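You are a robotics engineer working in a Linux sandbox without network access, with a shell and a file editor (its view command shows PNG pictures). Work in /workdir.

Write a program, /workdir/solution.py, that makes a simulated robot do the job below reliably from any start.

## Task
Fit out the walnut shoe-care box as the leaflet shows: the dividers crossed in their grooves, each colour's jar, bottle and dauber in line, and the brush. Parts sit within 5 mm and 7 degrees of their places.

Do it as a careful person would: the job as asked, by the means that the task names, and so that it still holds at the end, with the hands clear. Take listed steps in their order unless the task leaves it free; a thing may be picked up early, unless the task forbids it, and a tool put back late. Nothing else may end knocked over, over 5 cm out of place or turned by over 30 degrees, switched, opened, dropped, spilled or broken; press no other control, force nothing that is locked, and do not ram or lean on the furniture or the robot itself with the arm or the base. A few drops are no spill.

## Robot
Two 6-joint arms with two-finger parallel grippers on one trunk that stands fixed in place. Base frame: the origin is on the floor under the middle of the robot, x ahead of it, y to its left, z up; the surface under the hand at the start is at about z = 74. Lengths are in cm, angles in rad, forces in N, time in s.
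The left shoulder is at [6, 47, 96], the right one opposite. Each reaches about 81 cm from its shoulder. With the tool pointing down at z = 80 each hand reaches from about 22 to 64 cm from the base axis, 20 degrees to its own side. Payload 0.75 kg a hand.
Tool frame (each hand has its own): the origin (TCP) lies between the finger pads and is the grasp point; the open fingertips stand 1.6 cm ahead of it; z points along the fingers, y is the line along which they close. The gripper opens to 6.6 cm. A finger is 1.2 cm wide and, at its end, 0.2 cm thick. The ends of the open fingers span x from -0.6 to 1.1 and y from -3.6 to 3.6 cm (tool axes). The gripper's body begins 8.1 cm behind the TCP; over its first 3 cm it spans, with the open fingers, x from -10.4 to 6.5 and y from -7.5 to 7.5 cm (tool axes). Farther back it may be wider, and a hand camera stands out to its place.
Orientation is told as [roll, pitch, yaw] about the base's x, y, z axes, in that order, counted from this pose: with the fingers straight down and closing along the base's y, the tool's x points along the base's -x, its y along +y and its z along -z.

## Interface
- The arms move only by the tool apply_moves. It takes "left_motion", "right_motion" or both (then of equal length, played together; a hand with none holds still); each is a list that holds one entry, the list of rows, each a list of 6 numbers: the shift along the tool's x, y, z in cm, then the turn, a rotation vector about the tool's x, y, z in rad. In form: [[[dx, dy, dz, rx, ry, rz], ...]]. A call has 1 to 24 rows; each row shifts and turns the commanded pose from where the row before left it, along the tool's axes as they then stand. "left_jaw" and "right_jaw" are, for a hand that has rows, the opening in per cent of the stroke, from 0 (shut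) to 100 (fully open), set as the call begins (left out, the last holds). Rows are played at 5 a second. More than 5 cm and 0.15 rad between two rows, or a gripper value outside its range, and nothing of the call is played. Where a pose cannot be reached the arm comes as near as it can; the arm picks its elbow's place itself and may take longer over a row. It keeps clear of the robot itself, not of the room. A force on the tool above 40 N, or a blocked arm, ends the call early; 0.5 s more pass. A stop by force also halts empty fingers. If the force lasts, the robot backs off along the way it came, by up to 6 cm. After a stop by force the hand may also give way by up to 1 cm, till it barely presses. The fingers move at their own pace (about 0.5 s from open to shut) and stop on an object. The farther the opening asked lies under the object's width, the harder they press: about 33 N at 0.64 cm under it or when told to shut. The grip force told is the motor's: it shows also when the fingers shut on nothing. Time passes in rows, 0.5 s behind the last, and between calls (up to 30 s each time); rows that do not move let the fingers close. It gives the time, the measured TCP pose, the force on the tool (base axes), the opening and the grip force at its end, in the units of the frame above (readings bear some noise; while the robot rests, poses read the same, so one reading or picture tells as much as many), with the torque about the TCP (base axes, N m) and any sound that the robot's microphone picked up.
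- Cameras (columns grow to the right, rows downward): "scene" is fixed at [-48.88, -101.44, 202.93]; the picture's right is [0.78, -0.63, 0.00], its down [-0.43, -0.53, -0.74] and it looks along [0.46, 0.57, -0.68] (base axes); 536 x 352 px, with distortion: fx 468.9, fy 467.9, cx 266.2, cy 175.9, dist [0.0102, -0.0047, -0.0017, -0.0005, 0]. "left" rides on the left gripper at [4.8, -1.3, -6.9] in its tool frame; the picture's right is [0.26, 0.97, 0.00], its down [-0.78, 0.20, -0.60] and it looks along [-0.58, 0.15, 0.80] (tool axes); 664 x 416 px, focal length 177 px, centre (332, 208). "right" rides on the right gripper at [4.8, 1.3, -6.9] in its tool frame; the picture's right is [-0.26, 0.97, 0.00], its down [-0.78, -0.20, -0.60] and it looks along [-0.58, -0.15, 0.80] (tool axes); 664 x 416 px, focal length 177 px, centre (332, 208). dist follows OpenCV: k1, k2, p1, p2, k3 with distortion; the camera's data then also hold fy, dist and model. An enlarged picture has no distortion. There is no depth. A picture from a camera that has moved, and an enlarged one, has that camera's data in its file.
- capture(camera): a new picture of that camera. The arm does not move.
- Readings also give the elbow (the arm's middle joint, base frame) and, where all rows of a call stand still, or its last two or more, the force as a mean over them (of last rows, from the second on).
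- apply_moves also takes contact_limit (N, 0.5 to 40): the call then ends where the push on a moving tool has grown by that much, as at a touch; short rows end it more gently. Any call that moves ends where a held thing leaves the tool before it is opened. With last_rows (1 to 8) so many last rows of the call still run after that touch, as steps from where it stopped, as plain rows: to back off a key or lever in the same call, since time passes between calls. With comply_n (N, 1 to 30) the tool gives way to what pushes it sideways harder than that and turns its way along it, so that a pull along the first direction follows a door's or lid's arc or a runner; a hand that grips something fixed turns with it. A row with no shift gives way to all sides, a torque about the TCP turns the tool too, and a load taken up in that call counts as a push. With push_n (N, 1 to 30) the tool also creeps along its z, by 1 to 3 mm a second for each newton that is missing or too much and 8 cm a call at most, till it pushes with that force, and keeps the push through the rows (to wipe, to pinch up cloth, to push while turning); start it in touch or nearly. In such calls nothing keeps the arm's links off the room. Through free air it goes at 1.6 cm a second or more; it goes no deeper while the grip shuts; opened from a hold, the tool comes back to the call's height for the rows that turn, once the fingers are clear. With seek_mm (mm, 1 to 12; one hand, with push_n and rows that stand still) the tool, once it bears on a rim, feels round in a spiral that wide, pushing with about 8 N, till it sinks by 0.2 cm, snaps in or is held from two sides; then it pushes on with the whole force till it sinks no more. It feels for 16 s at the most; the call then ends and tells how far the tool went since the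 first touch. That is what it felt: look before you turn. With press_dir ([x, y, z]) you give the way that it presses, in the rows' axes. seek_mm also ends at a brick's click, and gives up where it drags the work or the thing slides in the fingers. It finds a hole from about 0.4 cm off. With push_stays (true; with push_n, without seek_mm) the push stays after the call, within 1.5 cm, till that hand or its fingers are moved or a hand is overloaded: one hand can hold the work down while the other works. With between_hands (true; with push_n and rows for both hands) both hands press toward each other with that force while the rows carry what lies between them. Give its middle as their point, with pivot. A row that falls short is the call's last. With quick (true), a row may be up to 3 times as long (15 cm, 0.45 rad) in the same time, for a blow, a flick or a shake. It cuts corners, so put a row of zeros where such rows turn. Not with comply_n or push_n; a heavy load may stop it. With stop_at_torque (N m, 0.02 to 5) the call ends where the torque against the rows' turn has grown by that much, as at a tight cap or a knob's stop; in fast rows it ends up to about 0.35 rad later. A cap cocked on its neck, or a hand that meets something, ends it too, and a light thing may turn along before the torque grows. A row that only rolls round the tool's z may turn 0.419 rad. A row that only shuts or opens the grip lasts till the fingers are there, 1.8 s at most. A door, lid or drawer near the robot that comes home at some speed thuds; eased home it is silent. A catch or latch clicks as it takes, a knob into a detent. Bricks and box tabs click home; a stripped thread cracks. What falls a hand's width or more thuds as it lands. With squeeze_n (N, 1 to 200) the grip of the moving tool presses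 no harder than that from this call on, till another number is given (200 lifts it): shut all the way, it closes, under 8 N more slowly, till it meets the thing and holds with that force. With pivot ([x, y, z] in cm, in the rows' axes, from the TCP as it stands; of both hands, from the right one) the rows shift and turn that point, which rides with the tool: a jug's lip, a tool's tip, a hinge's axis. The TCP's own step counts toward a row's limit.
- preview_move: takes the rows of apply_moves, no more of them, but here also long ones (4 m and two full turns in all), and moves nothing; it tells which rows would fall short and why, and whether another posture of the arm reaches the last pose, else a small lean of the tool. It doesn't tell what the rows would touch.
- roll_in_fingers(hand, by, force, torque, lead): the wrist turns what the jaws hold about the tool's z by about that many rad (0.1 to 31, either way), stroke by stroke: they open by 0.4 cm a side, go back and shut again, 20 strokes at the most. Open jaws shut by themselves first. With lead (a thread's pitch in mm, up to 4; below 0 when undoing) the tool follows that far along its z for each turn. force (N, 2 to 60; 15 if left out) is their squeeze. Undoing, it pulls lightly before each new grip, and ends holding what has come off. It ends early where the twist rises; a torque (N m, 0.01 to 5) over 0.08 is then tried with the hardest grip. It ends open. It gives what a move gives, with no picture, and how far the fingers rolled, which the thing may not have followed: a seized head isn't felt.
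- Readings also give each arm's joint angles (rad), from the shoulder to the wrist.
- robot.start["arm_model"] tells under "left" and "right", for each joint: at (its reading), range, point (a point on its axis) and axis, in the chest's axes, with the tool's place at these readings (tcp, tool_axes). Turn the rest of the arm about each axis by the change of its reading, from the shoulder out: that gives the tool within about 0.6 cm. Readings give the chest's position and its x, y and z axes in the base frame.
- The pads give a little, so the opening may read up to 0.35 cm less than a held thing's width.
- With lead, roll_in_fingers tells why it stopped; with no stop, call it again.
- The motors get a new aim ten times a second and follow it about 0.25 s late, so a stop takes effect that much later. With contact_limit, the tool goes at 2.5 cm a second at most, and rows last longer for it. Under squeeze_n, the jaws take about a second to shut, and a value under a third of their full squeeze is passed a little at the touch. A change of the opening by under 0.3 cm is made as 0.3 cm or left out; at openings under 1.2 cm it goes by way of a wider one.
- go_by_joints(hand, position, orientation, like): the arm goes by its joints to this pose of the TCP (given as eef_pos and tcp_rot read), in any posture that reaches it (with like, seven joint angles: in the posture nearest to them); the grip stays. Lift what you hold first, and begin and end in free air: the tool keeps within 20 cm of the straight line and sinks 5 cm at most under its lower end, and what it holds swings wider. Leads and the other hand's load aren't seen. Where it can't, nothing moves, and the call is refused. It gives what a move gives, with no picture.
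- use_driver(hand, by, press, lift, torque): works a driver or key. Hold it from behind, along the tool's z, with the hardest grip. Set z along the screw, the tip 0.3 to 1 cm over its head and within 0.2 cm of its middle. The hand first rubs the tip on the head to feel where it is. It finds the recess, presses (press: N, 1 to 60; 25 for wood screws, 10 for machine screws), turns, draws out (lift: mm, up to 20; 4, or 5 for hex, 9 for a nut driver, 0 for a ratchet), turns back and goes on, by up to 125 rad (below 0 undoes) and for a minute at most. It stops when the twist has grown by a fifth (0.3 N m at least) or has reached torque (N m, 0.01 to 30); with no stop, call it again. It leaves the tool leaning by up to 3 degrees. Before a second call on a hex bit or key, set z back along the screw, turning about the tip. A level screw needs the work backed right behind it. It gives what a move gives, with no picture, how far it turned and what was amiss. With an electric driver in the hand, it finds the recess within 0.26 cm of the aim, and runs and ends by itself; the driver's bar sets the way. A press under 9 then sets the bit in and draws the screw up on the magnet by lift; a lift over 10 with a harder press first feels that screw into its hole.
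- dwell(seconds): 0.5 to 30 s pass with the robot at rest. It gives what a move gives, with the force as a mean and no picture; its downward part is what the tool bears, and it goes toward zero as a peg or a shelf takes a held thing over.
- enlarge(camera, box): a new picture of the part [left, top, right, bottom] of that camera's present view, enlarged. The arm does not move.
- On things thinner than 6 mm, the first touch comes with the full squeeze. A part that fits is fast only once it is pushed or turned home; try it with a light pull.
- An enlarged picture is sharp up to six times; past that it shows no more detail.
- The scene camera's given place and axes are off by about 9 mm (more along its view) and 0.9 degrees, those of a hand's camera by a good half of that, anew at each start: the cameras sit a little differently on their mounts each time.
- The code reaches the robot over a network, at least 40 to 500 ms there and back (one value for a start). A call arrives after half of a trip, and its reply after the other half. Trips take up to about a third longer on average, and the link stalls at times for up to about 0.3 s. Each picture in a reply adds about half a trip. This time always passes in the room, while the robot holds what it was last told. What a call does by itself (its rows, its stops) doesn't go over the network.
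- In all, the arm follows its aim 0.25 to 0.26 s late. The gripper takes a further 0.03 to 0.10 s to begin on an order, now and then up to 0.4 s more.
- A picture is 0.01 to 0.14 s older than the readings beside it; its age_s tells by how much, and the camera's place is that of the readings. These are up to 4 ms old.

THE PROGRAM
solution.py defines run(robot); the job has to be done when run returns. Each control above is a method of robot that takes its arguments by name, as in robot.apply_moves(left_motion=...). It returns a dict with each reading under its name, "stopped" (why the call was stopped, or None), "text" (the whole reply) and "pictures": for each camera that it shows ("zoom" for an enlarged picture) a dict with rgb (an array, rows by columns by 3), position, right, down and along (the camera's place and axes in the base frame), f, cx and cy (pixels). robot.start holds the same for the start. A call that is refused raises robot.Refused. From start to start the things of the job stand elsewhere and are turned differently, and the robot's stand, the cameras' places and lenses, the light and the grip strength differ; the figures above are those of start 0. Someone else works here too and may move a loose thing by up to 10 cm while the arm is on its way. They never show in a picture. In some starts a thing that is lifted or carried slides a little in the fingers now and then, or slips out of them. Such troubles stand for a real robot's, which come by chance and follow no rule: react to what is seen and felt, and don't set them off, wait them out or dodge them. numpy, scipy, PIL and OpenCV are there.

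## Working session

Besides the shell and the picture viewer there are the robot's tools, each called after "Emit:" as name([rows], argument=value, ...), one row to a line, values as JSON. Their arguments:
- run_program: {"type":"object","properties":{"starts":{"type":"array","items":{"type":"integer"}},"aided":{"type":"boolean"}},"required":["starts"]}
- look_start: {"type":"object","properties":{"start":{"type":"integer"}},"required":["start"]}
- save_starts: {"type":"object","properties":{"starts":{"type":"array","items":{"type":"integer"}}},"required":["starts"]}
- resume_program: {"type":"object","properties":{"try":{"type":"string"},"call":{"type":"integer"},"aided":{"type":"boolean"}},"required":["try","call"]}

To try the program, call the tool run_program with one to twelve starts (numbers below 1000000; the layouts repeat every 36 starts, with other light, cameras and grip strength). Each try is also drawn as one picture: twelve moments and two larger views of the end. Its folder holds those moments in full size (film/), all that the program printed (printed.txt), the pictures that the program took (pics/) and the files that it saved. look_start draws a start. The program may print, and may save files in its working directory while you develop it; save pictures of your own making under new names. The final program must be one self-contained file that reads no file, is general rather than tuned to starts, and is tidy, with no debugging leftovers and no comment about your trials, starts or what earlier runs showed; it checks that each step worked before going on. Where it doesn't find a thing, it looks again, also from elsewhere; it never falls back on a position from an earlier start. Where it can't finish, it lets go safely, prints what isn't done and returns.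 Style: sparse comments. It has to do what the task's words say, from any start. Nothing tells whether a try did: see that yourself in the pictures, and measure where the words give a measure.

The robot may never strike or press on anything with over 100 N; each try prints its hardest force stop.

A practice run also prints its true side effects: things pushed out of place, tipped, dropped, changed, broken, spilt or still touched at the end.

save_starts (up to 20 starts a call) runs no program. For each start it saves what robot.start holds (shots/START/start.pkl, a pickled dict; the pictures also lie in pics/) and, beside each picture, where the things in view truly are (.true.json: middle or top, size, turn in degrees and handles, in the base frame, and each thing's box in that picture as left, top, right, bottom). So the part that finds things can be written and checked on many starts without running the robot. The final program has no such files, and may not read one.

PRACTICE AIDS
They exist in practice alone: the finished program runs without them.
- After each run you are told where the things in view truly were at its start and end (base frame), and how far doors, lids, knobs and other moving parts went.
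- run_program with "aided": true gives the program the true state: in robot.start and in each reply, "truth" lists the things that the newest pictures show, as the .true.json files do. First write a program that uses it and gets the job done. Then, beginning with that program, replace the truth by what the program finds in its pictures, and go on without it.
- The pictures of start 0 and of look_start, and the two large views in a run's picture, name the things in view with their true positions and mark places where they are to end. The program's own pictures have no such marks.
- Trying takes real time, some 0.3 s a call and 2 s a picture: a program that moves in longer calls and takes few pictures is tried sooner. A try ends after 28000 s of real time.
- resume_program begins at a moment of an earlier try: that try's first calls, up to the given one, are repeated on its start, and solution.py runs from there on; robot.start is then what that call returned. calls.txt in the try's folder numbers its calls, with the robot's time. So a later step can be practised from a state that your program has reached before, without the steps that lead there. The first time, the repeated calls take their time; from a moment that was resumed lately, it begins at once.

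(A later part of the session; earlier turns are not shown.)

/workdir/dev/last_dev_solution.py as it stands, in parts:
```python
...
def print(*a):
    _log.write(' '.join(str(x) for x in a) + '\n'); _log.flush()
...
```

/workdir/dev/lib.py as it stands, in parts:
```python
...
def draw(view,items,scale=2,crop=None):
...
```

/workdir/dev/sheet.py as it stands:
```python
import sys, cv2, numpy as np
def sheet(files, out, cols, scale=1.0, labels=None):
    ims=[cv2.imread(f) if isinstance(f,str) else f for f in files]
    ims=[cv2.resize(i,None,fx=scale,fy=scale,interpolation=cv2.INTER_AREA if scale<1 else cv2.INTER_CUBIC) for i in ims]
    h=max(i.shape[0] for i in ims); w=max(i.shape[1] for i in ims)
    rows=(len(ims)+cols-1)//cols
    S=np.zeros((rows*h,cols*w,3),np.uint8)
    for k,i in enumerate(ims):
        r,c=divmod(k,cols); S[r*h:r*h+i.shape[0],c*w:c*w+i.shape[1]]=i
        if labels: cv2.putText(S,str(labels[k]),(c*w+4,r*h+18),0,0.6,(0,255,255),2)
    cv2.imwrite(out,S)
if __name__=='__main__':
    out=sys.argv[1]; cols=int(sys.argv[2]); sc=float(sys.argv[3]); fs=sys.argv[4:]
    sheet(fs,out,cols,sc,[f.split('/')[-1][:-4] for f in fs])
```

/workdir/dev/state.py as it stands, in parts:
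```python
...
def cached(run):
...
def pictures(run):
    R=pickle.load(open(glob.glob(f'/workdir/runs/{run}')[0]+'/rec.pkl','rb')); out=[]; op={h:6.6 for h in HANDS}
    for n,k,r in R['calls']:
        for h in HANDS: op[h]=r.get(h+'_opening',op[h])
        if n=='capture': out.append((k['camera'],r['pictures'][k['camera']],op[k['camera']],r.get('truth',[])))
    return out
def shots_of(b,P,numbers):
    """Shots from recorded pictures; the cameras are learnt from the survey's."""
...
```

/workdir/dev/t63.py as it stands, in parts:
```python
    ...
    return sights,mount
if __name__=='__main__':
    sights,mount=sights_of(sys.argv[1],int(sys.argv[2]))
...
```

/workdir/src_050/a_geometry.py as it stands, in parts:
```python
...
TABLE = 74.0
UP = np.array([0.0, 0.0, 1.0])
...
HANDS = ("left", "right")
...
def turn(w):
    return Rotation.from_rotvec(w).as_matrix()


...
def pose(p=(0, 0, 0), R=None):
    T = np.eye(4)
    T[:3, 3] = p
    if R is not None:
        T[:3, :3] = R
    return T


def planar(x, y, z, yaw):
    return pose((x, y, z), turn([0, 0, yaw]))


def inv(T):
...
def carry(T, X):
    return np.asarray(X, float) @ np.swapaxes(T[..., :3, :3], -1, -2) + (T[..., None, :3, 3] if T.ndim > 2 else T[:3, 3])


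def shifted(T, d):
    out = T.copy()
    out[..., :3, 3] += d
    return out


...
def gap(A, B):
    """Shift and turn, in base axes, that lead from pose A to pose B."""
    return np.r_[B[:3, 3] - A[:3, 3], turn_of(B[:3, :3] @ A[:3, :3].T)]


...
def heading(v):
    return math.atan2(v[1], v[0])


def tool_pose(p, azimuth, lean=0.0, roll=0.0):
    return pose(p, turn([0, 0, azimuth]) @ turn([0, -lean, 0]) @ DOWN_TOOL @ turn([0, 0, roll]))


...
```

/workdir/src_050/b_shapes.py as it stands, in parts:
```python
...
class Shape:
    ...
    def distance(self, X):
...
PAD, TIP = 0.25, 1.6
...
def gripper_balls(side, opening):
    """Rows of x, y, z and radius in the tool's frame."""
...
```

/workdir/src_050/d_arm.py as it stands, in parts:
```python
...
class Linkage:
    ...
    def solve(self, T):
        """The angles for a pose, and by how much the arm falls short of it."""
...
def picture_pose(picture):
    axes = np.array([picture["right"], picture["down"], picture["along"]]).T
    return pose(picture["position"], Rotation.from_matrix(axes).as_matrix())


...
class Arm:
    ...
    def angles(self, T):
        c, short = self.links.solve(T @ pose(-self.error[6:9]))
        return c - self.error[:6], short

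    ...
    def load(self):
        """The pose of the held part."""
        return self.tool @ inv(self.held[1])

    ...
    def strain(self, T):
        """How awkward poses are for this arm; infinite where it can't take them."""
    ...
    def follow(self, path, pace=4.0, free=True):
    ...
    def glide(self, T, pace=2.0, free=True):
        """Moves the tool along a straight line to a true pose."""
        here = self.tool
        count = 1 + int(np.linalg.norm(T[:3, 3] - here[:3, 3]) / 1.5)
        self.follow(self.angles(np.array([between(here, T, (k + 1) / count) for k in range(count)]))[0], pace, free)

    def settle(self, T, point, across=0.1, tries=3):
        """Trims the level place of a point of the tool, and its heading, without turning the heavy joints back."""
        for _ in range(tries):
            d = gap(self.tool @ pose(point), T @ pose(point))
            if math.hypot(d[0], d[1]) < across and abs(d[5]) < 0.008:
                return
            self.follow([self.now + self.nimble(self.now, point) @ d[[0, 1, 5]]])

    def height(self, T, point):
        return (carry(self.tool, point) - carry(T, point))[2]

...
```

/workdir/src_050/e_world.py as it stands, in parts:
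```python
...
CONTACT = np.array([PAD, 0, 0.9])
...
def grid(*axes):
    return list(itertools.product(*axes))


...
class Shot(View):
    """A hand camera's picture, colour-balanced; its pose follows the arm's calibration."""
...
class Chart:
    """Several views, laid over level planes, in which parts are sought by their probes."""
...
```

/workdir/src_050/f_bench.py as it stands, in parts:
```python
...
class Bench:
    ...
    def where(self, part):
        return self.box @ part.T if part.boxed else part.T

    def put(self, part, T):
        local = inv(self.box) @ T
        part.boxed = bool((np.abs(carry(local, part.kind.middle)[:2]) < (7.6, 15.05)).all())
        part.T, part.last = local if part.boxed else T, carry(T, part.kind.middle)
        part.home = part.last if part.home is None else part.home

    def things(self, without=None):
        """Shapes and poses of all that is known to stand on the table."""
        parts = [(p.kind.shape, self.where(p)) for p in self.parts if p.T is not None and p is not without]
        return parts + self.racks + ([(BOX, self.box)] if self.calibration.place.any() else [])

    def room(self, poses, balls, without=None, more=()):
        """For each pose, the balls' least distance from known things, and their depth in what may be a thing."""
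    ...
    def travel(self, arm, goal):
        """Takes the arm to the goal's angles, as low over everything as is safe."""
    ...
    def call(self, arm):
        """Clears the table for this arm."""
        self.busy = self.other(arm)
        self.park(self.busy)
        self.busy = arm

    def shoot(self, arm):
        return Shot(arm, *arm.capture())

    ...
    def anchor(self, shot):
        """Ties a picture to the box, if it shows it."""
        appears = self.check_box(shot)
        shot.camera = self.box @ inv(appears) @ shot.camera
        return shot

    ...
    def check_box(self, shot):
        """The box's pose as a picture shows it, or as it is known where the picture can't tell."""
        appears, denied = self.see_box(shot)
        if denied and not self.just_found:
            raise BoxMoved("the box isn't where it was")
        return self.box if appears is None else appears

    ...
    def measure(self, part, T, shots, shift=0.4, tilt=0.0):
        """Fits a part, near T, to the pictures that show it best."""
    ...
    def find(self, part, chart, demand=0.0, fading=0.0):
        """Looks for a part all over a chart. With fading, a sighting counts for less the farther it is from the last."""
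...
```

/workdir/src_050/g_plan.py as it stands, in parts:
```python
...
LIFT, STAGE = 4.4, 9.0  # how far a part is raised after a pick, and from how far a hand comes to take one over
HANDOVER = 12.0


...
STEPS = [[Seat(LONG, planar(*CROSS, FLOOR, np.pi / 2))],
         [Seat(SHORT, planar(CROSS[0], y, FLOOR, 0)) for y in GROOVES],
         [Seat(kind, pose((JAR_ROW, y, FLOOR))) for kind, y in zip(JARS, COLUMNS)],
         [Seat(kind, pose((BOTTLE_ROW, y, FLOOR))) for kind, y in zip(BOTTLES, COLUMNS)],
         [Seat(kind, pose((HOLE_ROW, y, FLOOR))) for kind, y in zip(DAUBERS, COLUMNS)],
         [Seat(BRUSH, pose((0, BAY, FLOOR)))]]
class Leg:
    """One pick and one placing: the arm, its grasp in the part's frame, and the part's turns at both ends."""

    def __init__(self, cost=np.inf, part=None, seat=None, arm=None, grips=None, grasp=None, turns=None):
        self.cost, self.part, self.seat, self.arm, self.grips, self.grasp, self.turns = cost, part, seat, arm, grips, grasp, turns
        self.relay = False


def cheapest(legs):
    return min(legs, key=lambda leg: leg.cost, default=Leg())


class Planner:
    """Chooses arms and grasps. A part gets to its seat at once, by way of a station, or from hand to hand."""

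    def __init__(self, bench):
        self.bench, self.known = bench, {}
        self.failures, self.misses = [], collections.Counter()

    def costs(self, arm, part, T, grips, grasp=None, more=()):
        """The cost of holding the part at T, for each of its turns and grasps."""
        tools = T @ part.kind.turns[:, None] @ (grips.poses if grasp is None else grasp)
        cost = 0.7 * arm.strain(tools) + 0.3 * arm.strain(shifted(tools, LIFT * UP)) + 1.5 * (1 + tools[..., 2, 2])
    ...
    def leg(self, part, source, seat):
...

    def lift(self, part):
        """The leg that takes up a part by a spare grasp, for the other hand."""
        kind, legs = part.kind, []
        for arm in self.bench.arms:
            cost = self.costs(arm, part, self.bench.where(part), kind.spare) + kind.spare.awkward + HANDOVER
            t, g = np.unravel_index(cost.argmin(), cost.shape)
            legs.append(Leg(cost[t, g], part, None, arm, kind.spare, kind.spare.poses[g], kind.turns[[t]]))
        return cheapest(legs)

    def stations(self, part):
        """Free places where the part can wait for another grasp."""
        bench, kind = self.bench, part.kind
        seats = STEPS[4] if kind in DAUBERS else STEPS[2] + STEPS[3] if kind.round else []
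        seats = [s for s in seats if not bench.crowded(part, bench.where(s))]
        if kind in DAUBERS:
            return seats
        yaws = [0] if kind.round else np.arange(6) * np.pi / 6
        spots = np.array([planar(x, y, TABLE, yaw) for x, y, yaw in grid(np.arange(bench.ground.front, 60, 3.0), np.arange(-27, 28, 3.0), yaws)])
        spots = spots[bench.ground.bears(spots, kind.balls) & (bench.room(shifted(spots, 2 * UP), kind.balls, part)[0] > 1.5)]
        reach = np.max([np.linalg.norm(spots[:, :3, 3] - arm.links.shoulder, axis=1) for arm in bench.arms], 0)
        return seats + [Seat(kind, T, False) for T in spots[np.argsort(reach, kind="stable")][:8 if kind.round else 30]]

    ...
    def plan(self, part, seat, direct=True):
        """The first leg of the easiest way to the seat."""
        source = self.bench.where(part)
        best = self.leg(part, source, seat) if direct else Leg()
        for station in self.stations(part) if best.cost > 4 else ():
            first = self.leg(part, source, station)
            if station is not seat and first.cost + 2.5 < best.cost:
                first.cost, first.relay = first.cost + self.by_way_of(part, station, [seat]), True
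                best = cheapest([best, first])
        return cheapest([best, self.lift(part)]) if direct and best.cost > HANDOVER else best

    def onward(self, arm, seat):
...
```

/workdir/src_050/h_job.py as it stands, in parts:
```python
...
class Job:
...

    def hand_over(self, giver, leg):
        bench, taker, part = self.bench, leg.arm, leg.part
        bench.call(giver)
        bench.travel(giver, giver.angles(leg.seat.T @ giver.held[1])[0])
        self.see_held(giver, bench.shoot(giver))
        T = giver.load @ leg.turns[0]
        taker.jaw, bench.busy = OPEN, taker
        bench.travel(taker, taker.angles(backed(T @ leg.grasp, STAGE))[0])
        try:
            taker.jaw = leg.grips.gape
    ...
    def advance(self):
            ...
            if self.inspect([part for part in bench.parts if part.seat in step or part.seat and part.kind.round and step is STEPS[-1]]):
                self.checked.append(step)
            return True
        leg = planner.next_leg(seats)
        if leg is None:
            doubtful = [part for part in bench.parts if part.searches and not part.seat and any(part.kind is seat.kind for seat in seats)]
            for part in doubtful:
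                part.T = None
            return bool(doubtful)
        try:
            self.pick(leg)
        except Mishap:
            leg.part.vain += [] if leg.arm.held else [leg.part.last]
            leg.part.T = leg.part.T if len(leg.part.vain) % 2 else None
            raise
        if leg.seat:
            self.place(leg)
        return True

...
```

```bash
cd /workdir && grep -v "box fit\|\[call" runs/051_start3119/log.txt | sed -n 18,110p | cut -c1-170; python3 dev/judge.py '051_*' | grep -v "find "
```

```text
  pick long divider left score 0.67 off [ 0.04 -0.   -0.03  0.    0.    0.  ] lean 24 cost 0.9  
   down [-0.024 -0.083  0.121 -0.005  0.002  0.001]
   opening 0.49 [-0.033 -0.034  0.122 -0.002  0.001  0.001]
   lifted [0.51, 0.5] 128 [-0.007  0.029  0.054 -0.006 -0.003 -0.003]
   held [0.65, 0.66] 128 [-0.004  0.01   0.026  0.    -0.004 -0.006]
   hover [-0.008  0.009 -0.033 -0.003 -0.     0.   ]
   work 3.7 2.8 left 2.69 [ 0.036 -0.104 -2.688 -0.002 -0.005 -0.001]
   work 2.8 2.3 left 2.29 [-0.011 -0.054 -2.287  0.002 -0.002 -0.   ]
   work 2.3 -0.3 left -0.02 [-0.063 -0.065  0.025 -0.    -0.001 -0.002]
  placed long divider [ 0.04  0.01  0.04 -0.   -0.   -0.  ]
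  inspect long divider 0.66 [0.055 0.   ]
  pick short divider right score 0.61 off [ 0.04  0.   -0.    0.    0.    0.  ] lean 24 cost 1.3  
   down [-0.003 -0.017  0.067 -0.002  0.002 -0.005]
   opening 0.49 [ 0.047 -0.018  0.137 -0.     0.001 -0.004]
   lifted [0.41, 0.42] 52 [ 0.054 -0.012 -0.04   0.001  0.006 -0.001]
   held [0.77, 0.77] 53 [ 0.112 -0.001  0.001  0.001  0.016 -0.005]
   hover [-0.014 -0.014  0.172 -0.005 -0.002  0.001]
   work 3.7 2.8 left 2.89 [ 0.021  0.086 -2.887 -0.     0.001  0.002]
   work 2.8 2.3 left 2.4 [-0.002  0.069 -2.398  0.002  0.001  0.003]
   work 2.3 -0.3 left 0.02 [-0.034  0.057 -0.016  0.003  0.001 -0.002]
  placed short divider [-0.06  0.01  0.07 -0.    0.    0.  ]
  pick short divider right score 0.64 off [0.02 0.23 0.01 0.   0.   0.02] lean 40 cost 3.3  
   down [-0.044 -0.077 -0.083 -0.002  0.002 -0.005]
   opening 0.49 [-0.11  -0.064 -0.042 -0.002  0.004  0.004]
   lifted [0.45, 0.46] 45 [-0.104  0.03   0.009 -0.005  0.002 -0.003]
   held [0.8, 0.79] 45 [-0.069  0.061 -0.006 -0.012  0.008 -0.003]
   hover [ 0.002 -0.019  0.07  -0.001 -0.005 -0.002]
   work 3.7 2.8 left 2.65 [ 0.052  0.046 -2.652  0.003  0.    -0.   ]
   work 2.8 2.3 left 2.48 [-0.112 -0.075 -2.481  0.     0.002  0.001]
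   work 2.3 -0.3 left 0.09 [-0.143 -0.108 -0.093 -0.002  0.003 -0.   ]
  placed short divider [-0.05  0.06  0.09 -0.    0.   -0.  ]
  pick short divider right score 0.59 off [ 0.16  0.26 -0.05  0.    0.    0.02] lean 0 cost 10.7 relay 
   down [-0.02  -0.006 -0.136 -0.006 -0.003  0.001]
   opening 0.49 [-0.102 -0.014 -0.097 -0.008 -0.001  0.001]
   lifted [0.48, 0.48] 89 [-0.025 -0.01   0.12  -0.002 -0.012 -0.005]
   held [0.47, 0.46] 88 [-0.069 -0.015  0.053 -0.001 -0.01  -0.002]
   down [-0.054 -0.001  0.006  0.003  0.001 -0.002]
  placed short divider [-0.15 -0.15 -0.37  0.01 -0.   -0.  ]
  pick short divider left score 0.61 off [ 0.08 -0.07 -0.06  0.    0.    0.  ] lean 8 cost 3.1  
   down [ 0.142 -0.062 -0.325 -0.005 -0.003 -0.006]
   opening 0.49 [-0.095  0.141 -0.359  0.006  0.007  0.004]
   lifted [0.31, 0.49] 73 [-1.069 -0.053 -0.479  0.    -0.049 -0.003]
   held [0.72, 0.77] 71 [ 0.094  0.023  0.075 -0.002  0.035 -0.005]
   hover [-0.071 -0.011 -0.033  0.001  0.004  0.001]
   work 3.7 2.8 left 2.63 [ 0.192 -0.008 -2.629 -0.005 -0.001  0.004]
   work 2.8 2.3 left 2.23 [ 0.134  0.073 -2.227  0.003 -0.002  0.001]
   work 2.3 -0.3 left 0.4 [ 0.041  0.063 -0.397  0.002  0.006  0.005]
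   work -0.3 -0.7 left 0.37 [ 0.001  0.152 -0.366 -0.     0.004 -0.002]
   held [0.76, 0.77] 71 [-0.019  0.034  0.269  0.004  0.018 -0.005]
   watched [0.65, 0.65] 158 [-0.049 -0.     0.142  0.    -0.011  0.   ]
   hover [-0.022  0.036 -0.107 -0.002 -0.001 -0.002]
   work 3.7 2.8 left 2.86 [ 0.12  -0.069 -2.855 -0.001 -0.001 -0.004]
   work 2.8 2.3 left 2.32 [ 0.092 -0.027 -2.324 -0.001  0.    -0.001]
   work 2.3 -0.3 left -0.01 [0.02  0.012 0.009 0.001 0.003 0.002]
  placed short divider [-0.09 -0.02  0.13 -0.    0.01  0.  ]
  inspect short divider 0.75 [0.042 0.001]
  inspect short divider 0.69 [0.05  0.006]
  inspect short divider 0.68 [0.061 0.004]
  pick blue jar left score 0.48 off [ 0.04  0.1  -0.02  0.    0.    0.  ] lean 32 cost 1.1  
   down [ 0.04  -0.027 -0.066  0.    -0.002  0.004]
   opening 3.94 [ 0.039 -0.066 -0.065 -0.004  0.001  0.003]
   lifted [0.37, 0.38] 93 [-0.008 -0.    -0.049 -0.001 -0.066  0.   ]
   held [0.46, 0.49] 93 [ 0.01  -0.078 -0.01   0.008 -0.064 -0.003]
   down [-0.058  0.135  0.017  0.002  0.005  0.006]
  placed blue jar [0.03 0.06 0.03 0.02 0.02 0.  ]
  pick red jar left score 0.49 off [ 0.07  0.19 -0.03  0.    0.    0.  ] lean 32 cost 0.6  
   down [ 0.048  0.001 -0.038  0.002 -0.001 -0.   ]
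   opening 3.97 [ 0.048 -0.019  0.002  0.002 -0.001 -0.   ]
   lifted [0.27, 0.3] 88 [-0.371 -0.007  0.001  0.002 -0.063 -0.001]
   held [0.39, 0.41] 92 [-0.088 -0.109  0.072  0.012 -0.069 -0.004]
   down [-0.157  0.059  0.039 -0.     0.005 -0.004]
  placed red jar [ 0.32  0.1   0.03  0.01 -0.05 -0.  ]
  pick brown jar left score 0.5 off [-0.05  0.08 -0.03  0.    0.    0.  ] lean 16 cost 0.2  
   down [-0.052  0.035 -0.106  0.001 -0.001  0.003]
   opening 3.94 [-0.15  -0.001 -0.066 -0.     0.004  0.002]
   lifted [0.34, 0.36] 94 [ 0.121 -0.029 -0.114  0.005  0.014 -0.001]
   held [0.36, 0.35] 93 [ 0.13  -0.048 -0.115  0.003  0.019 -0.001]
   down [ 0.076 -0.06   0.041 -0.002 -0.001 -0.   ]
  placed brown jar [-0.23  0.11  0.07  0.02  0.03  0.  ]
  pick black jar left score 0.49 off [-0.02  0.12 -0.03  0.    0.    0.  ] lean 8 cost 0.0  
   down [ 0.037 -0.057 -0.143 -0.004 -0.008 -0.006]
   opening 3.94 [-0.149  0.126 -0.184  0.005  0.001 -0.006]
   lifted [0.41, 0.44] 89 [-0.025  0.064  0.04  -0.007 -0.003  0.001]
   held [0.42, 0.42] 89 [ 0.093  0.037 -0.02  -0.002  0.022  0.   ]
   down [-0.028  0.018  0.081 -0.001  0.003  0.001]
  placed black jar [-0.23  0.09 -0.05  0.03  0.05 -0.  ]
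  inspect black jar 0.53 [0.161 0.053]
  inspect brown jar 0.59 [0.114 0.028]
  inspect red jar 0.56 [0.151 0.034]
  inspect blue jar 0.66 [0.124 0.01 ]
  pick blue bottle left score 0.45 off [ 0.    0.12 -0.04  0.    0.    0.  ] lean 44 cost 1.7  
   down [ 0.041  0.031 -0.055 -0.002 -0.001  0.004]
   opening 2.17 [ 0.031 -0.008 -0.015  0.001 -0.001 -0.002]
== 051_start3119 | The box is fitted out.
    237 MISHAP the red bottle isn't where it was opening 6.58 [51.6 35.  87.1]
    worst [(0.27, 'brown tint bottle', 0), (0.31, 'red polish jar', 0)] max tilt 0 13
```

```bash
cd /workdir && cat dev/state.py | head -60; echo -----; head -50 dev/lib.py; echo -----; cat dev/pics.py; sed -n 155,166p runs/050_start3119/calls.txt
```

```text
from lib import *
import io,contextlib
class Fake:
    def __init__(self,start): self.start=start
class Replay:
    """Gives the recorded replies in order."""
    def __init__(self,R): self.start,self.calls,self.i=R['start'],R['calls'],0
    def __getattr__(self,name):
        def call(**k):
            n,_,r=self.calls[self.i]; self.i+=1; assert n==name,(n,name,self.i)
            r=dict(r); r['pictures']={c:dict(p,rgb=cv2.imdecode(p['rgb'],1)) for c,p in r['pictures'].items()}
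            return r
        return call
def surveyed(run):
    """The bench after the survey of a recorded run, from its pictures."""
    R=pickle.load(open(glob.glob(f'/workdir/runs/{run}')[0]+'/rec.pkl','rb'))
    b=Bench(Fake(R['start'])); takes={h:[] for h in HANDS}; order=[]
    for n,k,r in R['calls']:
        if n=='apply_moves': b.arms['right_motion' in k].note(r)
        if n=='capture' and len(order)<20:
            h=k['camera']; a=b.arms[HANDS.index(h)]; p=r['pictures'][h]
            takes[h].append((dict(p,rgb=cv2.imdecode(p['rgb'],1)),a.now,a.opening)); order.append(h)
    with contextlib.redirect_stdout(io.StringIO()):
        shots=[]
        for a in b.arms:
            learn_camera(a,takes[a.hand][:6]); shots+=[Shot(a,*k) for k in takes[a.hand]]
        b.find_box(shots)
        for v in shots: v.refresh()
        chart=Chart(shots); b.ground=Ground(chart,b.box)
        for p in b.parts: b.find(p,chart)
    b.racks=[(p.kind.rack,shifted(p.T,(0,0,TABLE-p.T[2,3]))) for p in b.parts if p.T is not None and p.kind.rack]
    b.ground.explain(b.things())
    return b
def cached(run):
    f=f'/workdir/dev/cache/{run}.pkl'
    if not glob.glob(f):
        b=surveyed(run)
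        pickle.dump(dict(start=b.arms[0].robot.start,place=b.calibration.place,parts=[p.T for p in b.parts],ground=b.ground.__dict__,errors=[a.error for a in b.arms]),open(f,'wb'))
    S=pickle.load(open(f,'rb')); b=Bench(Fake(S['start'])); b.calibration.place=S['place']
    for a,e in zip(b.arms,S['errors']): a.error=e
    for p,T in zip(b.parts,S['parts']):
        if T is not None: b.put(p,T)
    b.racks=[(p.kind.rack,shifted(p.T,(0,0,TABLE-p.T[2,3]))) for p in b.parts if p.T is not None and p.kind.rack]
    b.ground=Ground.__new__(Ground); b.ground.__dict__.update(S['ground'])
    return b
def pictures(run):
    R=pickle.load(open(glob.glob(f'/workdir/runs/{run}')[0]+'/rec.pkl','rb')); out=[]; op={h:6.6 for h in HANDS}
    for n,k,r in R['calls']:
        for h in HANDS: op[h]=r.get(h+'_opening',op[h])
        if n=='capture': out.append((k['camera'],r['pictures'][k['camera']],op[k['camera']],r.get('truth',[])))
    return out
def shots_of(b,P,numbers):
    """Shots from recorded pictures; the cameras are learnt from the survey's."""
    def take(k):
        hand,p,opening,_=P[k-1]; arm=b.arms[HANDS.index(hand)]
        return arm,(dict(p,rgb=cv2.imdecode(p['rgb'],1)),arm.links.solve(picture_pose(p)@inv(arm.given_mount))[0],opening)
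    if not getattr(b,'learnt',0):
        b.learnt=1; b.calibration.covariance*=0.02
        for arm,first in zip(b.arms,(1,7)): learn_camera(arm,[take(k)[1] for k in range(first,first+6)])
    return [Shot(a,*t) for a,t in map(take,numbers)]
-----
import glob,sys,pickle,time,json
_src=''.join(open(f).read() for f in sorted(glob.glob('/workdir/src/*.py')))
open('/tmp/all.py','w').write(_src)
exec(compile(_src,'/tmp/all.py','exec'))
sys.path.insert(0,'/workdir/dev')
from sheet import sheet
np.set_printoptions(suppress=True,precision=3,linewidth=190)
def camT(p): return pose(p['position'],Rotation.from_matrix(np.array([p['right'],p['down'],p['along']]).T).as_matrix())
def rd(r,h): return pose(r[h+'_eef_pos'],Rotation.from_euler('xyz',r[h+'_tcp_rot']).as_matrix()@DOWN_TOOL)
def draw(view,items,scale=2,crop=None):
    im=np.clip(view.rgb[...,::-1],0,255).astype(np.uint8).copy()
    im[view.free<.5]//=2
    im=cv2.resize(im,None,fx=scale,fy=scale,interpolation=cv2.INTER_CUBIC)
    allu=[]
    for it in items:
        shape,T=it[:2]; col=it[2] if len(it)>2 else (0,255,255)
        E=shape.edges(carry(inv(T),view.eye),T[2,:3]); u=(view.project(carry(T,E[:,:3]))+.5)*scale
        allu.append(u)
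        for x,y in u.astype(int):
            if 0<=x<im.shape[1] and 0<=y<im.shape[0]: im[y,x]=col; im[y-1,x]=col
    if crop is not None:
        u=np.concatenate(allu); u=u[u[:,0]>-1000]; c=np.median(u,0) if len(u) else np.zeros(2)
        w,h=crop; x=int(np.clip(c[0]-w/2,0,max(0,im.shape[1]-w))); y=int(np.clip(c[1]-h/2,0,max(0,im.shape[0]-h)))
        im=im[y:y+h,x:x+w]
    return im
-----
import pickle,sys,cv2,numpy as np,glob
d=glob.glob('/workdir/runs/'+sys.argv[1]+'*')[0]; R=pickle.load(open(d+'/rec.pkl','rb'))
P=[r for n,k,r in R['calls'] if n in('capture','enlarge')]
ims=[]; opts=[a for a in sys.argv[2:] if '=' in a]; o=dict(a.split('=') for a in opts); sc=float(o.get('s',1.5)); cols=int(o.get('c',2))
for k in [int(a) for a in sys.argv[2:] if '=' not in a]:
    r=P[k-1]; im=cv2.imdecode(list(r['pictures'].values())[0]['rgb'],1)[...,::-1]
    im=np.clip(255*(im/255.)**.75,0,255).astype(np.uint8)
    im=cv2.resize(im,None,fx=sc,fy=sc,interpolation=cv2.INTER_CUBIC)
    if o.get('e','1')=='1':
      for i,u in enumerate(R.get('fits',{}).get(k,[])[-4:]):
        for x,y in ((u+.5)*sc).astype(int):
            if 0<x<im.shape[1] and 0<y<im.shape[0]: im[y-1:y+1,x]=[(0,255,255),(255,0,255),(255,255,0),(0,255,0)][i%4]
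    im=im[:int(float(o.get('h',300))*sc),int(float(o.get('x0',60))*sc):int(float(o.get('x1',604))*sc)].copy()
    cv2.putText(im,str(k),(5,20),0,.7,(255,255,255),2); ims.append(im)
    if 't' in o: print(k,[(t['name'][:14],t['centre'],t['yaw'],t['tilt']) for t in r.get('truth',[]) if o['t'] in t['name']])
ims+=[ims[0]*0]*(-len(ims)%cols)
cv2.imwrite('/workdir/view/a.png',np.vstack([np.hstack(ims[i:i+cols]) for i in range(0,len(ims),cols)]))
155 371.0 s apply_moves
156 371.5 s capture
157 373.6 s apply_moves
158 375.7 s apply_moves
159 377.0 s apply_moves
160 378.5 s apply_moves
161 380.9 s apply_moves
162 382.8 s apply_moves
163 386.4 s apply_moves
164 386.8 s capture
165 391.6 s apply_moves
166 392.0 s capture
```

```bash
cd /workdir/dev && cat > t70.py <<'E'
from state import *
def saved(run,b,numbers,opening=6.6):
    out=[]
    for k in numbers:
        f=glob.glob(f'/workdir/runs/{run}/pics/%03d_*.png'%k)[0]; hand=f.split('_')[-1][:-4]; arm=b.arms[HANDS.index(hand)]
        p=dict(json.load(open(f[:-3]+'json')),rgb=cv2.imread(f)[...,::-1].copy())
        out.append(Shot(arm,p,arm.links.solve(picture_pose(p)@inv(arm.given_mount))[0],opening))
    return out
def scene():
    b=cached('051_start3119'); P=pictures('051_start3119'); b.first=shots_of(b,P,range(1,21))
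    for p,s in zip(b.parts[:3],STEPS[0]+STEPS[1][1:]): b.put(p,b.where(s)); p.seat=s
    part=b.parts[3]; part.T=None; part.last=np.array([42,1,80.])
    return b,part
if __name__=='__main__':
    b,part=scene(); ims=[]
    for nums in ((200,203,206),(210,212,214),(218,220,222)):
        shots=[b.anchor(s) for s in saved('050_start3119',b,nums)]; part.T=None
        c=part.last[:2]; t=time.time()
        print(b.find(part,Chart(shots,c-21,c+21),0.45-0.225,0.01),time.time()-t)
        pl=Planner(b); print('lift',pl.lift(part).cost)
        ims+=[draw(s,[(part.kind.shape,b.where(part))]+[(sh,T,(255,0,0)) for sh,T in b.racks[:0]],3,(560,420)) for s in shots]
    cv2.imwrite('/workdir/view/a.png',np.vstack([np.hstack(ims[i:i+3]) for i in range(0,9,3)]))
E
python3 t70.py 2>&1 | grep -v "box fit"
```

```text
   find short divider 28 1.66 0 [41.63  2.03 74.66  0.02 -0.99  0.15]
True 6.4109203815460205
lift inf
   find short divider 28 1.5 0 [41.84  2.17 74.93 -0.01  0.89  0.45]
True 5.990981101989746
lift inf
   find short divider 28 1.49 0 [41.83  2.15 75.02 -0.    0.89  0.45]
True 5.421457290649414
lift inf
```

View /workdir/view/a.png

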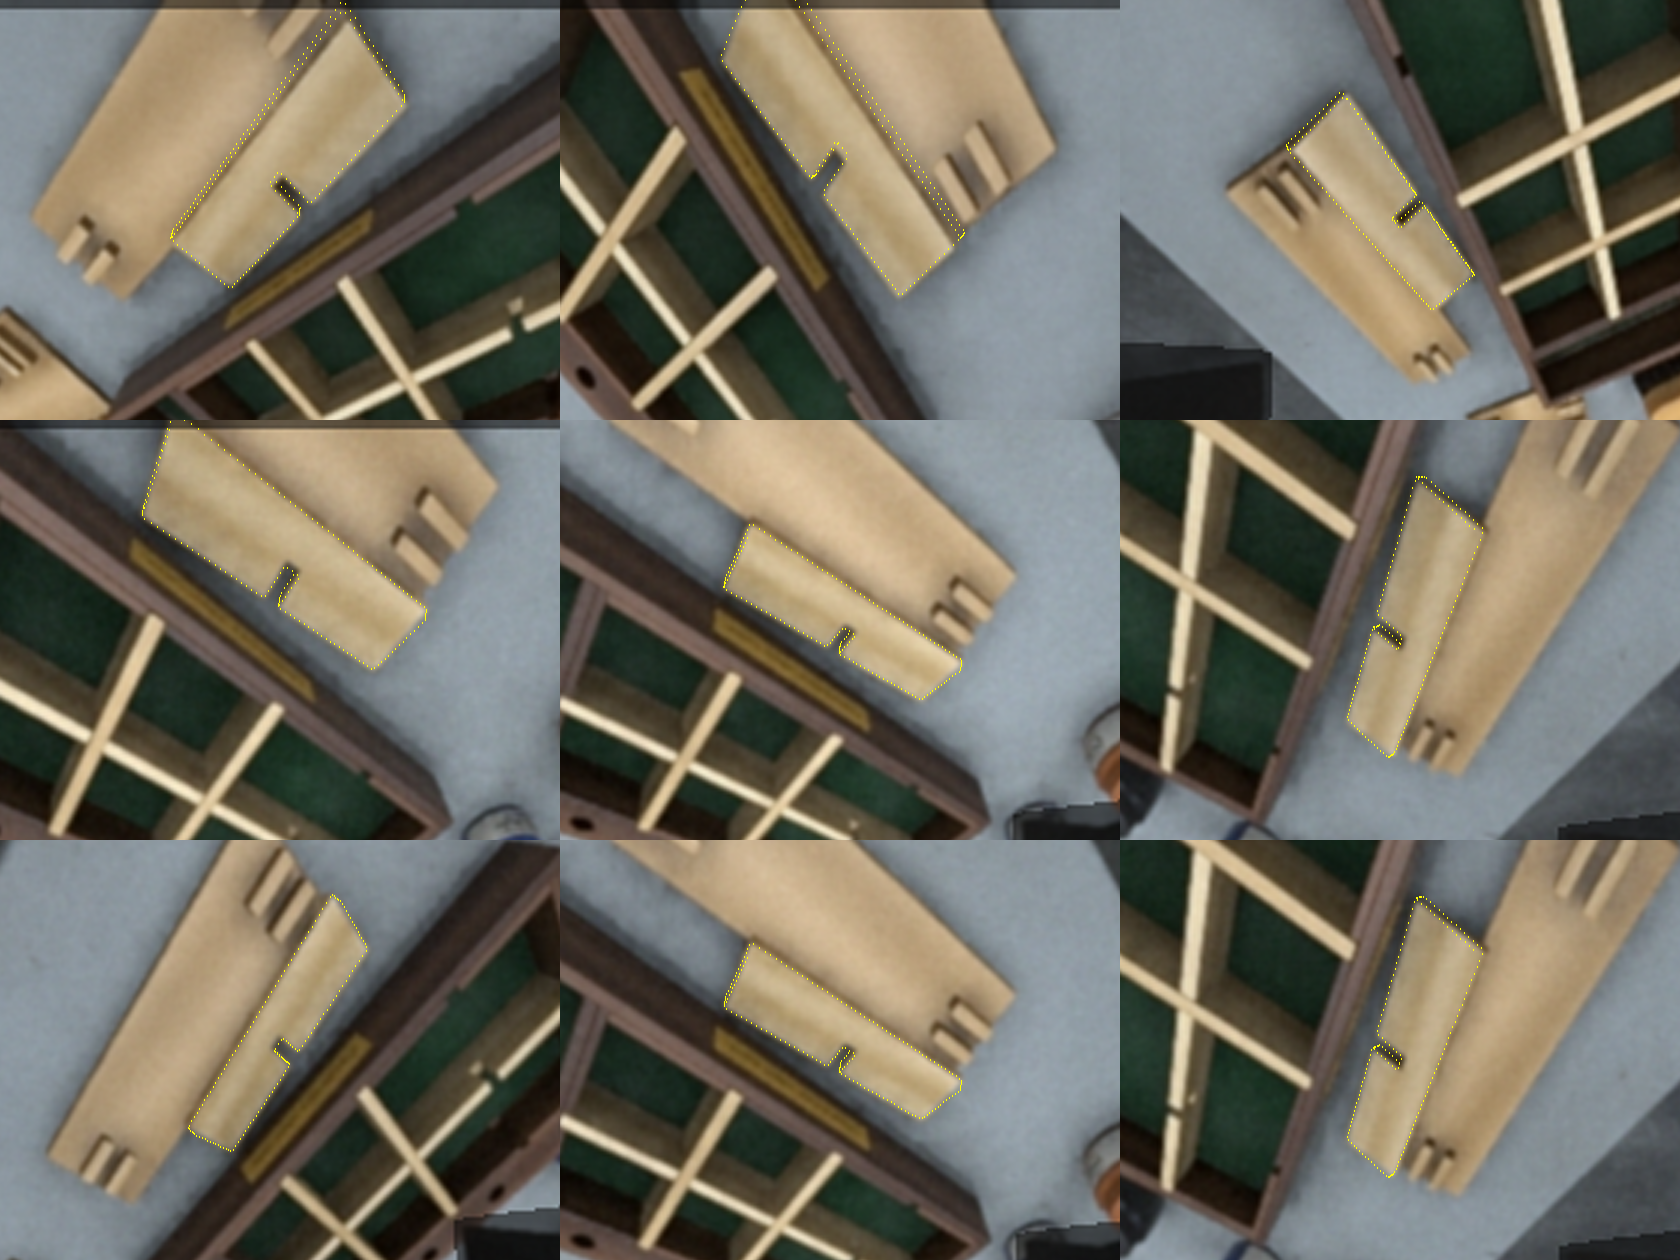

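```bash
cd /workdir && grep -h -A3 "pick .*divider.*spare" runs/04[3-7]_*/log.txt | grep "pick\|opening" | cut -c1-130 | head -60
```

```text
  pick long divider left score 0.82 off [ 0.05 -0.01 -0.17 -0.   -0.   -0.  ] lean 10 cost 13.4  spare
   opening 3.29 [-0.02   0.092 -0.165 -0.006  0.008 -0.   ]
  pick short divider right score 0.81 off [-0.03  0.07 -0.19 -0.    0.01  0.  ] lean 10 cost 13.6  spare
   opening 3.29 [-0.045 -0.058 -0.113 -0.     0.003 -0.002]
  pick long divider right score 0.84 off [ 0.04  0.06 -0.15  0.    0.    0.  ] lean 0 cost 13.0  spare
   opening 3.28 [-0.126 -0.095 -0.049 -0.002  0.006  0.003]
  pick short divider right score 0.82 off [ 0.23 -0.07 -0.23 -0.01 -0.01  0.  ] lean 0 cost 13.3  spare
   opening 3.28 [ 0.045 -0.016  0.033  0.002  0.001  0.003]
  pick long divider right score 0.81 off [ 0.06 -0.01 -0.14  0.    0.    0.  ] lean 10 cost 13.9  spare
   opening 0.0 [-0.31   0.136 -0.688 -0.002  0.004 -0.001]
MISHAP the fingers missed the long divider opening 0.0 [ 32.7 -10.4  76.5]
  pick long divider right score 0.84 off [-0.01 -0.07 -0.05 -0.01  0.01 -0.  ] lean 0 cost 14.8  spare
   opening 0.0 [-0.506  0.185 -0.922 -0.013 -0.007  0.015]
MISHAP the fingers missed the long divider opening 0.0 [ 33.  -10.8  76.6]
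  pick long divider right score 0.81 off [ 0.18 -0.05 -0.13 -0.    0.    0.01] lean 10 cost 14.4  spare
   opening 0.0 [-0.45   0.263 -0.727 -0.    -0.005  0.005]
MISHAP the fingers missed the long divider opening 0.0 [32.1 -3.5 76.5]
  pick long divider right score 0.82 off [-0.01  0.01  0.01  0.    0.    0.  ] lean 0 cost 15.6  spare
   opening 0.0 [-0.324  0.1   -0.53  -0.004 -0.004  0.014]
MISHAP the fingers missed the long divider opening 0.0 [ 32.7 -10.1  76.2]
  pick long divider right score 0.82 off [ 0.22 -0.18 -0.15 -0.    0.01  0.  ] lean 0 cost 14.7  spare
   opening 0.0 [ 0.071  0.008 -0.748  0.005 -0.006 -0.005]
MISHAP the fingers missed the long divider opening 0.0 [ 31.2 -10.7  76.4]
  pick long divider left score 0.1 off [ 3.38 -0.03 -0.06 -0.2   3.13  0.  ] lean 20 cost 15.8  spare
MISHAP the long divider isn't where it was opening 6.6 [ 31.3 -10.2  79.7]
  pick short divider right score 0.82 off [ 0.08  0.02  0.1  -0.01  0.02  0.  ] lean 20 cost 13.0  spare
   opening 3.29 [ 0.054  0.048  0.058 -0.    -0.003 -0.   ]
  pick short divider right score 0.91 off [-0.01  0.   -0.03 -0.01 -0.   -0.  ] lean 10 cost 12.8  spare
   opening 3.29 [ 0.037 -0.074 -0.027 -0.001 -0.001 -0.008]
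  pick long divider right score 0.85 off [ 0.04  0.04 -0.12 -0.   -0.02 -0.  ] lean 0 cost 12.5  spare
   opening 3.28 [ 0.007  0.027 -0.048 -0.002 -0.001  0.   ]
  pick short divider right score 0.78 off [ 0.22 -0.01 -0.14 -0.01 -0.01 -0.  ] lean 0 cost 13.9  spare
   opening 3.28 [-0.084 -0.032 -0.06  -0.003  0.002  0.006]
  pick long divider right score 0.88 off [ 0.01  0.08 -0.08  0.    0.02 -0.  ] lean 30 cost 16.9  spare
   opening 3.3 [-0.111 -0.098  0.016 -0.002  0.003  0.003]
  pick short divider right score 0.79 off [ 0.03  0.06 -0.1   0.   -0.   -0.  ] lean 10 cost 12.5  spare
   opening 3.3 [ 0.007 -0.024 -0.076 -0.001  0.001 -0.001]
  pick long divider right score 0.41 off [-3.36  0.28  0.03  0.04 -3.14 -0.01] lean 20 cost 15.6  spare
MISHAP something has moved opening 6.6 [ 32.7 -44.9  80.2]
  pick long divider right score 0.43 off [-0.07 -0.31 -0.21 -0.03 -0.01  0.  ] lean 10 cost 15.2  spare
   opening 0.0 [-0.072 -0.027 -0.755  0.01  -0.004 -0.006]
MISHAP the fingers missed the long divider opening 0.0 [ 32.4 -44.5  76.6]
  pick long divider left score 0.84 off [ 0.03 -0.01 -0.15 -0.    0.01 -0.  ] lean 10 cost 13.2  spare
   opening 3.29 [-0.072  0.116 -0.083  0.     0.001 -0.001]
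  pick short divider right score 0.84 off [ 0.02 -0.07 -0.09  0.   -0.01 -0.  ] lean 10 cost 14.9  spare
   opening 0.0 [ 0.137 -0.325 -0.57   0.007  0.003 -0.005]
MISHAP the fingers missed the short divider opening 0.0 [ 49.4 -21.7  76.3]
  pick short divider right score 0.77 off [-0.65 -0.78  0.01  0.01  0.01 -0.07] lean 10 cost 15.2  spare
   opening 3.29 [ 0.057 -0.066  0.054 -0.002  0.001 -0.001]
  pick long divider left score 0.71 off [-0.04 -0.06  0.05 -0.   -0.01  0.  ] lean 0 cost 15.7  spare
   opening 3.3 [-0.119  0.074  0.057  0.002  0.002 -0.   ]
  pick short divider right score 0.74 off [ 0.02  0.04 -0.07 -0.    0.01  0.  ] lean 10 cost 14.7  spare
   opening 3.3 [ 0.115  0.043 -0.009  0.002 -0.     0.   ]
```

```bash
cd /workdir && python3 - <<'E'
p='src/g_plan.py'; s=open(p).read()
s=s.replace('''HANDOVER = 12.0
''','''HANDOVER, DRAG = 12.0, 17.0
SPREAD = 5.8  # fingertips this far apart miss a divider's slots
''')
s=s.replace('''        self.relay = False

''','''        self.relay, self.route = False, None

''',1)
s=s.replace('''    return min(legs, key=lambda leg: leg.cost, default=Leg())

''','''    return min(legs, key=lambda leg: leg.cost, default=Leg())


def routes(cells, passable):
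    """The shortest ways from the middle of a grid to its passable cells, as lists of their numbers, the nearest first."""
    numbers = {cells[k]: k for k in np.flatnonzero(passable)}
    found = [[numbers.pop((0, 0))]] if (0, 0) in numbers else []
    for route in found:
        i, j = cells[route[-1]]
        found += [route + [numbers.pop((i + a, j + b))] for a, b in grid((0, 1, -1), (0, 1, -1)) if (i + a, j + b) in numbers]
    return found

''',1)
s=s.replace('''    def stations(self, part):
''','''    def press(self, arm, part, T):
        """The tool's poses that put both fingertips on a lying divider at each of the places T, and their costs."""
        bench, balls = self.bench, gripper_balls(arm.side, SPREAD)
        spots = carry(T, [part.kind.middle])[:, 0] + 0.4 * UP
        ways = grid(heading(T[0, :3, 0]) + np.array([-np.pi / 2, np.pi / 2]), np.arange(-0.4, 0.7, 0.2))
        tools = np.array([tool_pose((0, 0, 0), *way) @ pose((-PAD, 0, -TIP)) for way in ways])
        tools = np.array([shifted(tools, spot) for spot in spots])
        free = bench.room(shifted(tools, UP), balls[balls[:, 3] > 0.4], part)[0].reshape(len(T), -1)
        return tools, arm.strain(tools) + 2 * (1 + tools[..., 2, 2]) + np.where(free < 0.1, np.inf, 2 * np.maximum(1 - free, 0))

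    def drag(self, part):
        """The leg that draws a lying divider, under two fingertips, to where the fingers get round it."""
        bench, kind, T = self.bench, part.kind, self.bench.where(part)
        if not kind.flat or part.boxed or abs(T[2, 1]) < 0.5:
            return Leg()
        cells, yaw = grid(range(-16, 17), range(-12, 13)), heading(T[:3, 0])
        moves = np.array([pose(shift) for shift in carry(planar(0, 0, 0, yaw), np.c_[cells, np.zeros(len(cells))])])
        level = planar(*carry(T, kind.middle)[:2], TABLE + 0.3, yaw) @ pose(R=turn([np.pi / 2, 0, 0])) @ pose(-kind.middle)
        places, ends, here = moves @ T, moves @ level, len(cells) // 2
        on_way, at_end = (np.array([shape.distance(carry(inv(where) @ poses, kind.balls[:, :3])).min(1) for shape, where in bench.things(part)])
                          for poses in (places, ends))
        X = carry(places, kind.balls[:, :3])
        risk = bench.ground.height(X.reshape(-1, 3)).reshape(len(cells), -1).max(1) + np.maximum(bench.ground.front - 1 - X[..., 0].min(1), 0)
        passable = (on_way > np.minimum(on_way[:, [here]], 0.6) - 0.15).all(0) & (risk <= risk[here])
        best = Leg()
        for arm in bench.arms:
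            tools, cost = self.press(arm, part, places)
            way = (cost[here] + 0.3 * np.median(np.minimum(cost[passable], 10), 0)).argmin()
            for route in routes(cells, passable & np.isfinite(cost[:, way]))[1:]:
                clear = at_end[:, route[-1]].min()
                total = cost[route, way].max() + 0.1 * len(route) + 2 * max(2 - clear, 0)
                if clear > 0.6 and total + HANDOVER < best.cost:
                    total += self.lift(part, ends[route[-1]]).cost
                    if total < best.cost:
                        best = Leg(total, part, arm=arm)
                        best.route = tools[route, way]
        best.cost += DRAG - HANDOVER
        return best

    def stations(self, part):
''',1)
s=s.replace('''    def lift(self, part):
        """The leg that takes up a part by a spare grasp, for the other hand."""''','''    def lift(self, part, T):
        """The leg that takes up a part at T by a spare grasp, for the other hand."""''')
s=s.replace("cost = self.costs(arm, part, self.bench.where(part), kind.spare) + kind.spare.awkward + HANDOVER","cost = self.costs(arm, part, T, kind.spare) + kind.spare.awkward + HANDOVER")
s=s.replace('''        return cheapest([best, self.lift(part)]) if direct and best.cost > HANDOVER else best
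''','''        if direct and best.cost > HANDOVER:
            best = cheapest([best, self.lift(part, source)])
        return cheapest([best, self.drag(part)]) if best.cost > DRAG else best
''')
open(p,'w').write(s)
E
cd dev && cat > t71.py <<'E'
from t70 import *
b,part=scene()
for nums in ((200,203,206),(210,212,214)):
    shots=[b.anchor(s) for s in saved('050_start3119',b,nums)]; part.T=None
    c=part.last[:2]; b.find(part,Chart(shots,c-21,c+21),0.45-0.225,0.01)
    pl=Planner(b); t=time.time(); leg=pl.drag(part); print('drag',leg.cost,round(time.time()-t,1))
    if leg.route is not None: print(leg.arm.hand,leg.route[0,:3,2],carry(leg.route,[(PAD,0,TIP)])[:,0,:2].round(1).tolist())
E
python3 t71.py | grep -v "box fit"
```

```text
   find short divider 28 1.41 0 [41.83  2.12 74.99 -0.03  0.89  0.46]Traceback (most recent call last):
  File "/workdir/dev/t71.py", line 6, in <module>
    pl=Planner(b); t=time.time(); leg=pl.drag(part); print('drag',leg.cost,round(time.time()-t,1))
                                      ~~~~~~~^^^^^^
  File "/tmp/all.py", line 1647, in drag
    if not kind.flat or part.boxed or abs(T[2, 1]) < 0.5:
                                          ~^^^^^^
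TypeError: 'NoneType' object is not subscriptable
```

```bash
cd /workdir && python3 - <<'E'
p='src/g_plan.py'; s=open(p).read()
a=s.index("    def drag(self, part):"); b=s.index("    def stations(self, part):")
s=s[:a]+'''    def drag(self, part):
        """The leg that draws a lying divider, under two fingertips, to where the fingers get round it better, if there is one."""
        bench, kind, T = self.bench, part.kind, self.bench.where(part)
        if not kind.flat or part.boxed or abs(T[2, 1]) < 0.5:
            return None
        cells, yaw = grid(range(-16, 17), range(-12, 13)), heading(T[:3, 0])
        moves = np.array([pose(shift) for shift in carry(planar(0, 0, 0, yaw), np.c_[cells, np.zeros(len(cells))])])
        level = planar(*carry(T, kind.middle)[:2], TABLE + 0.3, yaw) @ pose(R=turn([np.pi / 2, 0, 0])) @ pose(-kind.middle)
        places, ends, here = moves @ T, moves @ level, len(cells) // 2
        on_way, at_end = (np.array([shape.distance(carry(inv(where) @ poses, kind.balls[:, :3])).min(1) for shape, where in bench.things(part)])
                          for poses in (places, ends))
        X, tight = carry(places, kind.balls[:, :3]), 2 * np.clip(2 - at_end.min(0), 0, 2.5)
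        risk = bench.ground.height(X.reshape(-1, 3)).reshape(len(cells), -1).max(1) + np.maximum(bench.ground.front - 1 - X[..., 0].min(1), 0)
        passable = (on_way > np.minimum(on_way[:, [here]], 0.6) - 0.15).all(0) & (risk <= risk[here])
        least, best = self.lift(part, T).cost + tight[here] + 2 * len(part.vain) - 1, None
        for arm in bench.arms:
            tools, cost = self.press(arm, part, places)
            way = (cost[here] + 0.3 * np.median(np.minimum(cost[passable], 10), 0)).argmin()
            for route in routes(cells, passable & np.isfinite(cost[:, way])):
                end = route[-1]
                total = cost[route, way].max() + 0.1 * len(route) + tight[end]
                if len(route) > 2 and tight[end] < 3 and total + HANDOVER < least:
                    total += self.lift(part, ends[end]).cost
                    if total < least:
                        least, best = total, Leg(total, part, arm=arm, route=tools[route, way])
        return best

'''+s[b:]
s=s.replace('''        if direct and best.cost > HANDOVER:
            best = cheapest([best, self.lift(part, source)])
        return cheapest([best, self.drag(part)]) if best.cost > DRAG else best
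''','''        return cheapest([best, self.drag(part) or self.lift(part, source)]) if direct and best.cost > HANDOVER else best
''')
s=s.replace("HANDOVER, DRAG = 12.0, 17.0","HANDOVER = 12.0")
s=s.replace('''grasp=None, turns=None):
        self.cost, self.part, self.seat, self.arm, self.grips, self.grasp, self.turns = cost, part, seat, arm, grips, grasp, turns
        self.relay, self.route = False, None''','''grasp=None, turns=None, route=None):
        self.cost, self.part, self.seat, self.arm, self.grips, self.grasp, self.turns = cost, part, seat, arm, grips, grasp, turns
        self.route, self.relay = route, False''')
s=s.replace('''    """One pick and one placing: the arm, its grasp in the part's frame, and the part's turns at both ends."""''','''    """One pick and one placing: the arm, its grasp in the part's frame, and the part's turns at both ends. Or a drag along a route."""''')
open(p,'w').write(s)

p='src/h_job.py'; s=open(p).read()
s=s.replace('''    def hand_over(self, giver, leg):
''','''    def drag(self, leg):
        """Presses two fingertips on a lying divider and draws it along; it is then looked for anew."""
        bench, arm, part, route = self.bench, leg.arm, leg.part, leg.route
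        bench.call(arm)
        arm.jaw = SPREAD
        bench.travel(arm, arm.angles(shifted(route[0], 5 * UP))[0])
        shot = bench.shoot(arm)
        bench.check_box(shot)
        score, seen = bench.measure(part, part.T, [shot], 0.3, 0.03)
        route = shifted(route, (carry(seen, part.kind.middle) - part.last) * (score > 0.2))
        print("  drag", part.kind.name, arm.hand, "score", round(score, 2), "cost", round(leg.cost, 1), part.last.round(1), (route[-1, :3, 3] - route[0, :3, 3]).round(1), len(route))  # dbg
        arm.glide(shifted(route[0], 0.8 * UP), 1.5)
        arm.settle(route[0], CONTACT, 0.15)
        part.T, part.last, part.vain = None, part.last + route[-1, :3, 3] - route[0, :3, 3], []
        route = shifted(route, (TABLE - 0.2 - carry(route[0], (PAD, 0, TIP))[2]) * UP)
        arm.glide(route[0], 0.8, False)
        print("   pressed", gap(arm.tool, route[0]).round(2), arm.reply[arm.hand + "_ft_force"])  # dbg
        arm.follow(arm.angles(route)[0], 0.8, False)
        print("   dragged", gap(arm.tool, route[-1]).round(2), arm.reply[arm.hand + "_ft_force"])  # dbg
        arm.glide(shifted(arm.tool, 5 * UP), 1.0, False)

    def hand_over(self, giver, leg):
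''',1)
s=s.replace('''            return bool(doubtful)
        try:
''','''            return bool(doubtful)
        if leg.route is not None:
            self.drag(leg)
            return True
        try:
''',1)
open(p,'w').write(s)
E
cd dev && cat > t71.py <<'E'
from t70 import *
b,part=scene()
for nums in ((200,203,206),(210,212,214)):
    shots=[b.anchor(s) for s in saved('050_start3119',b,nums)]; part.T=None
    c=part.last[:2]; b.find(part,Chart(shots,c-21,c+21),0,0.01)
    pl=Planner(b); t=time.time(); leg=pl.drag(part); print('drag',leg and leg.cost,round(time.time()-t,1))
    if leg: print(leg.arm.hand,leg.route[0,:3,2],carry(leg.route,[(PAD,0,TIP)])[:,0,:2].round(1).tolist())
E
python3 t71.py | grep -v "box fit"
```

```text
   find short divider 28 1.41 0 [41.83  2.12 74.99 -0.03  0.89  0.46]
drag 18.563006797674056 1.2
left [ 0.197  0.027 -0.98 ] [[41.8, 2.1], [41.7, 3.1], [41.6, 4.1], [41.4, 5.1], [41.3, 6.1], [41.2, 7.1], [41.0, 8.1], [40.9, 9.1], [40.7, 10.0], [40.6, 11.0], [40.5, 12.0], [41.3, 13.2]]
   find short divider 28 1.52 0 [41.84  2.17 74.92 -0.01  0.89  0.45]
drag 18.5324057653514 1.4
left [ 0.197  0.026 -0.98 ] [[41.8, 2.2], [41.7, 3.2], [41.6, 4.2], [41.4, 5.1], [41.3, 6.1], [41.2, 7.1], [41.0, 8.1], [40.9, 9.1], [40.8, 10.1], [40.6, 11.1], [40.5, 12.1], [41.4, 13.2]]
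```

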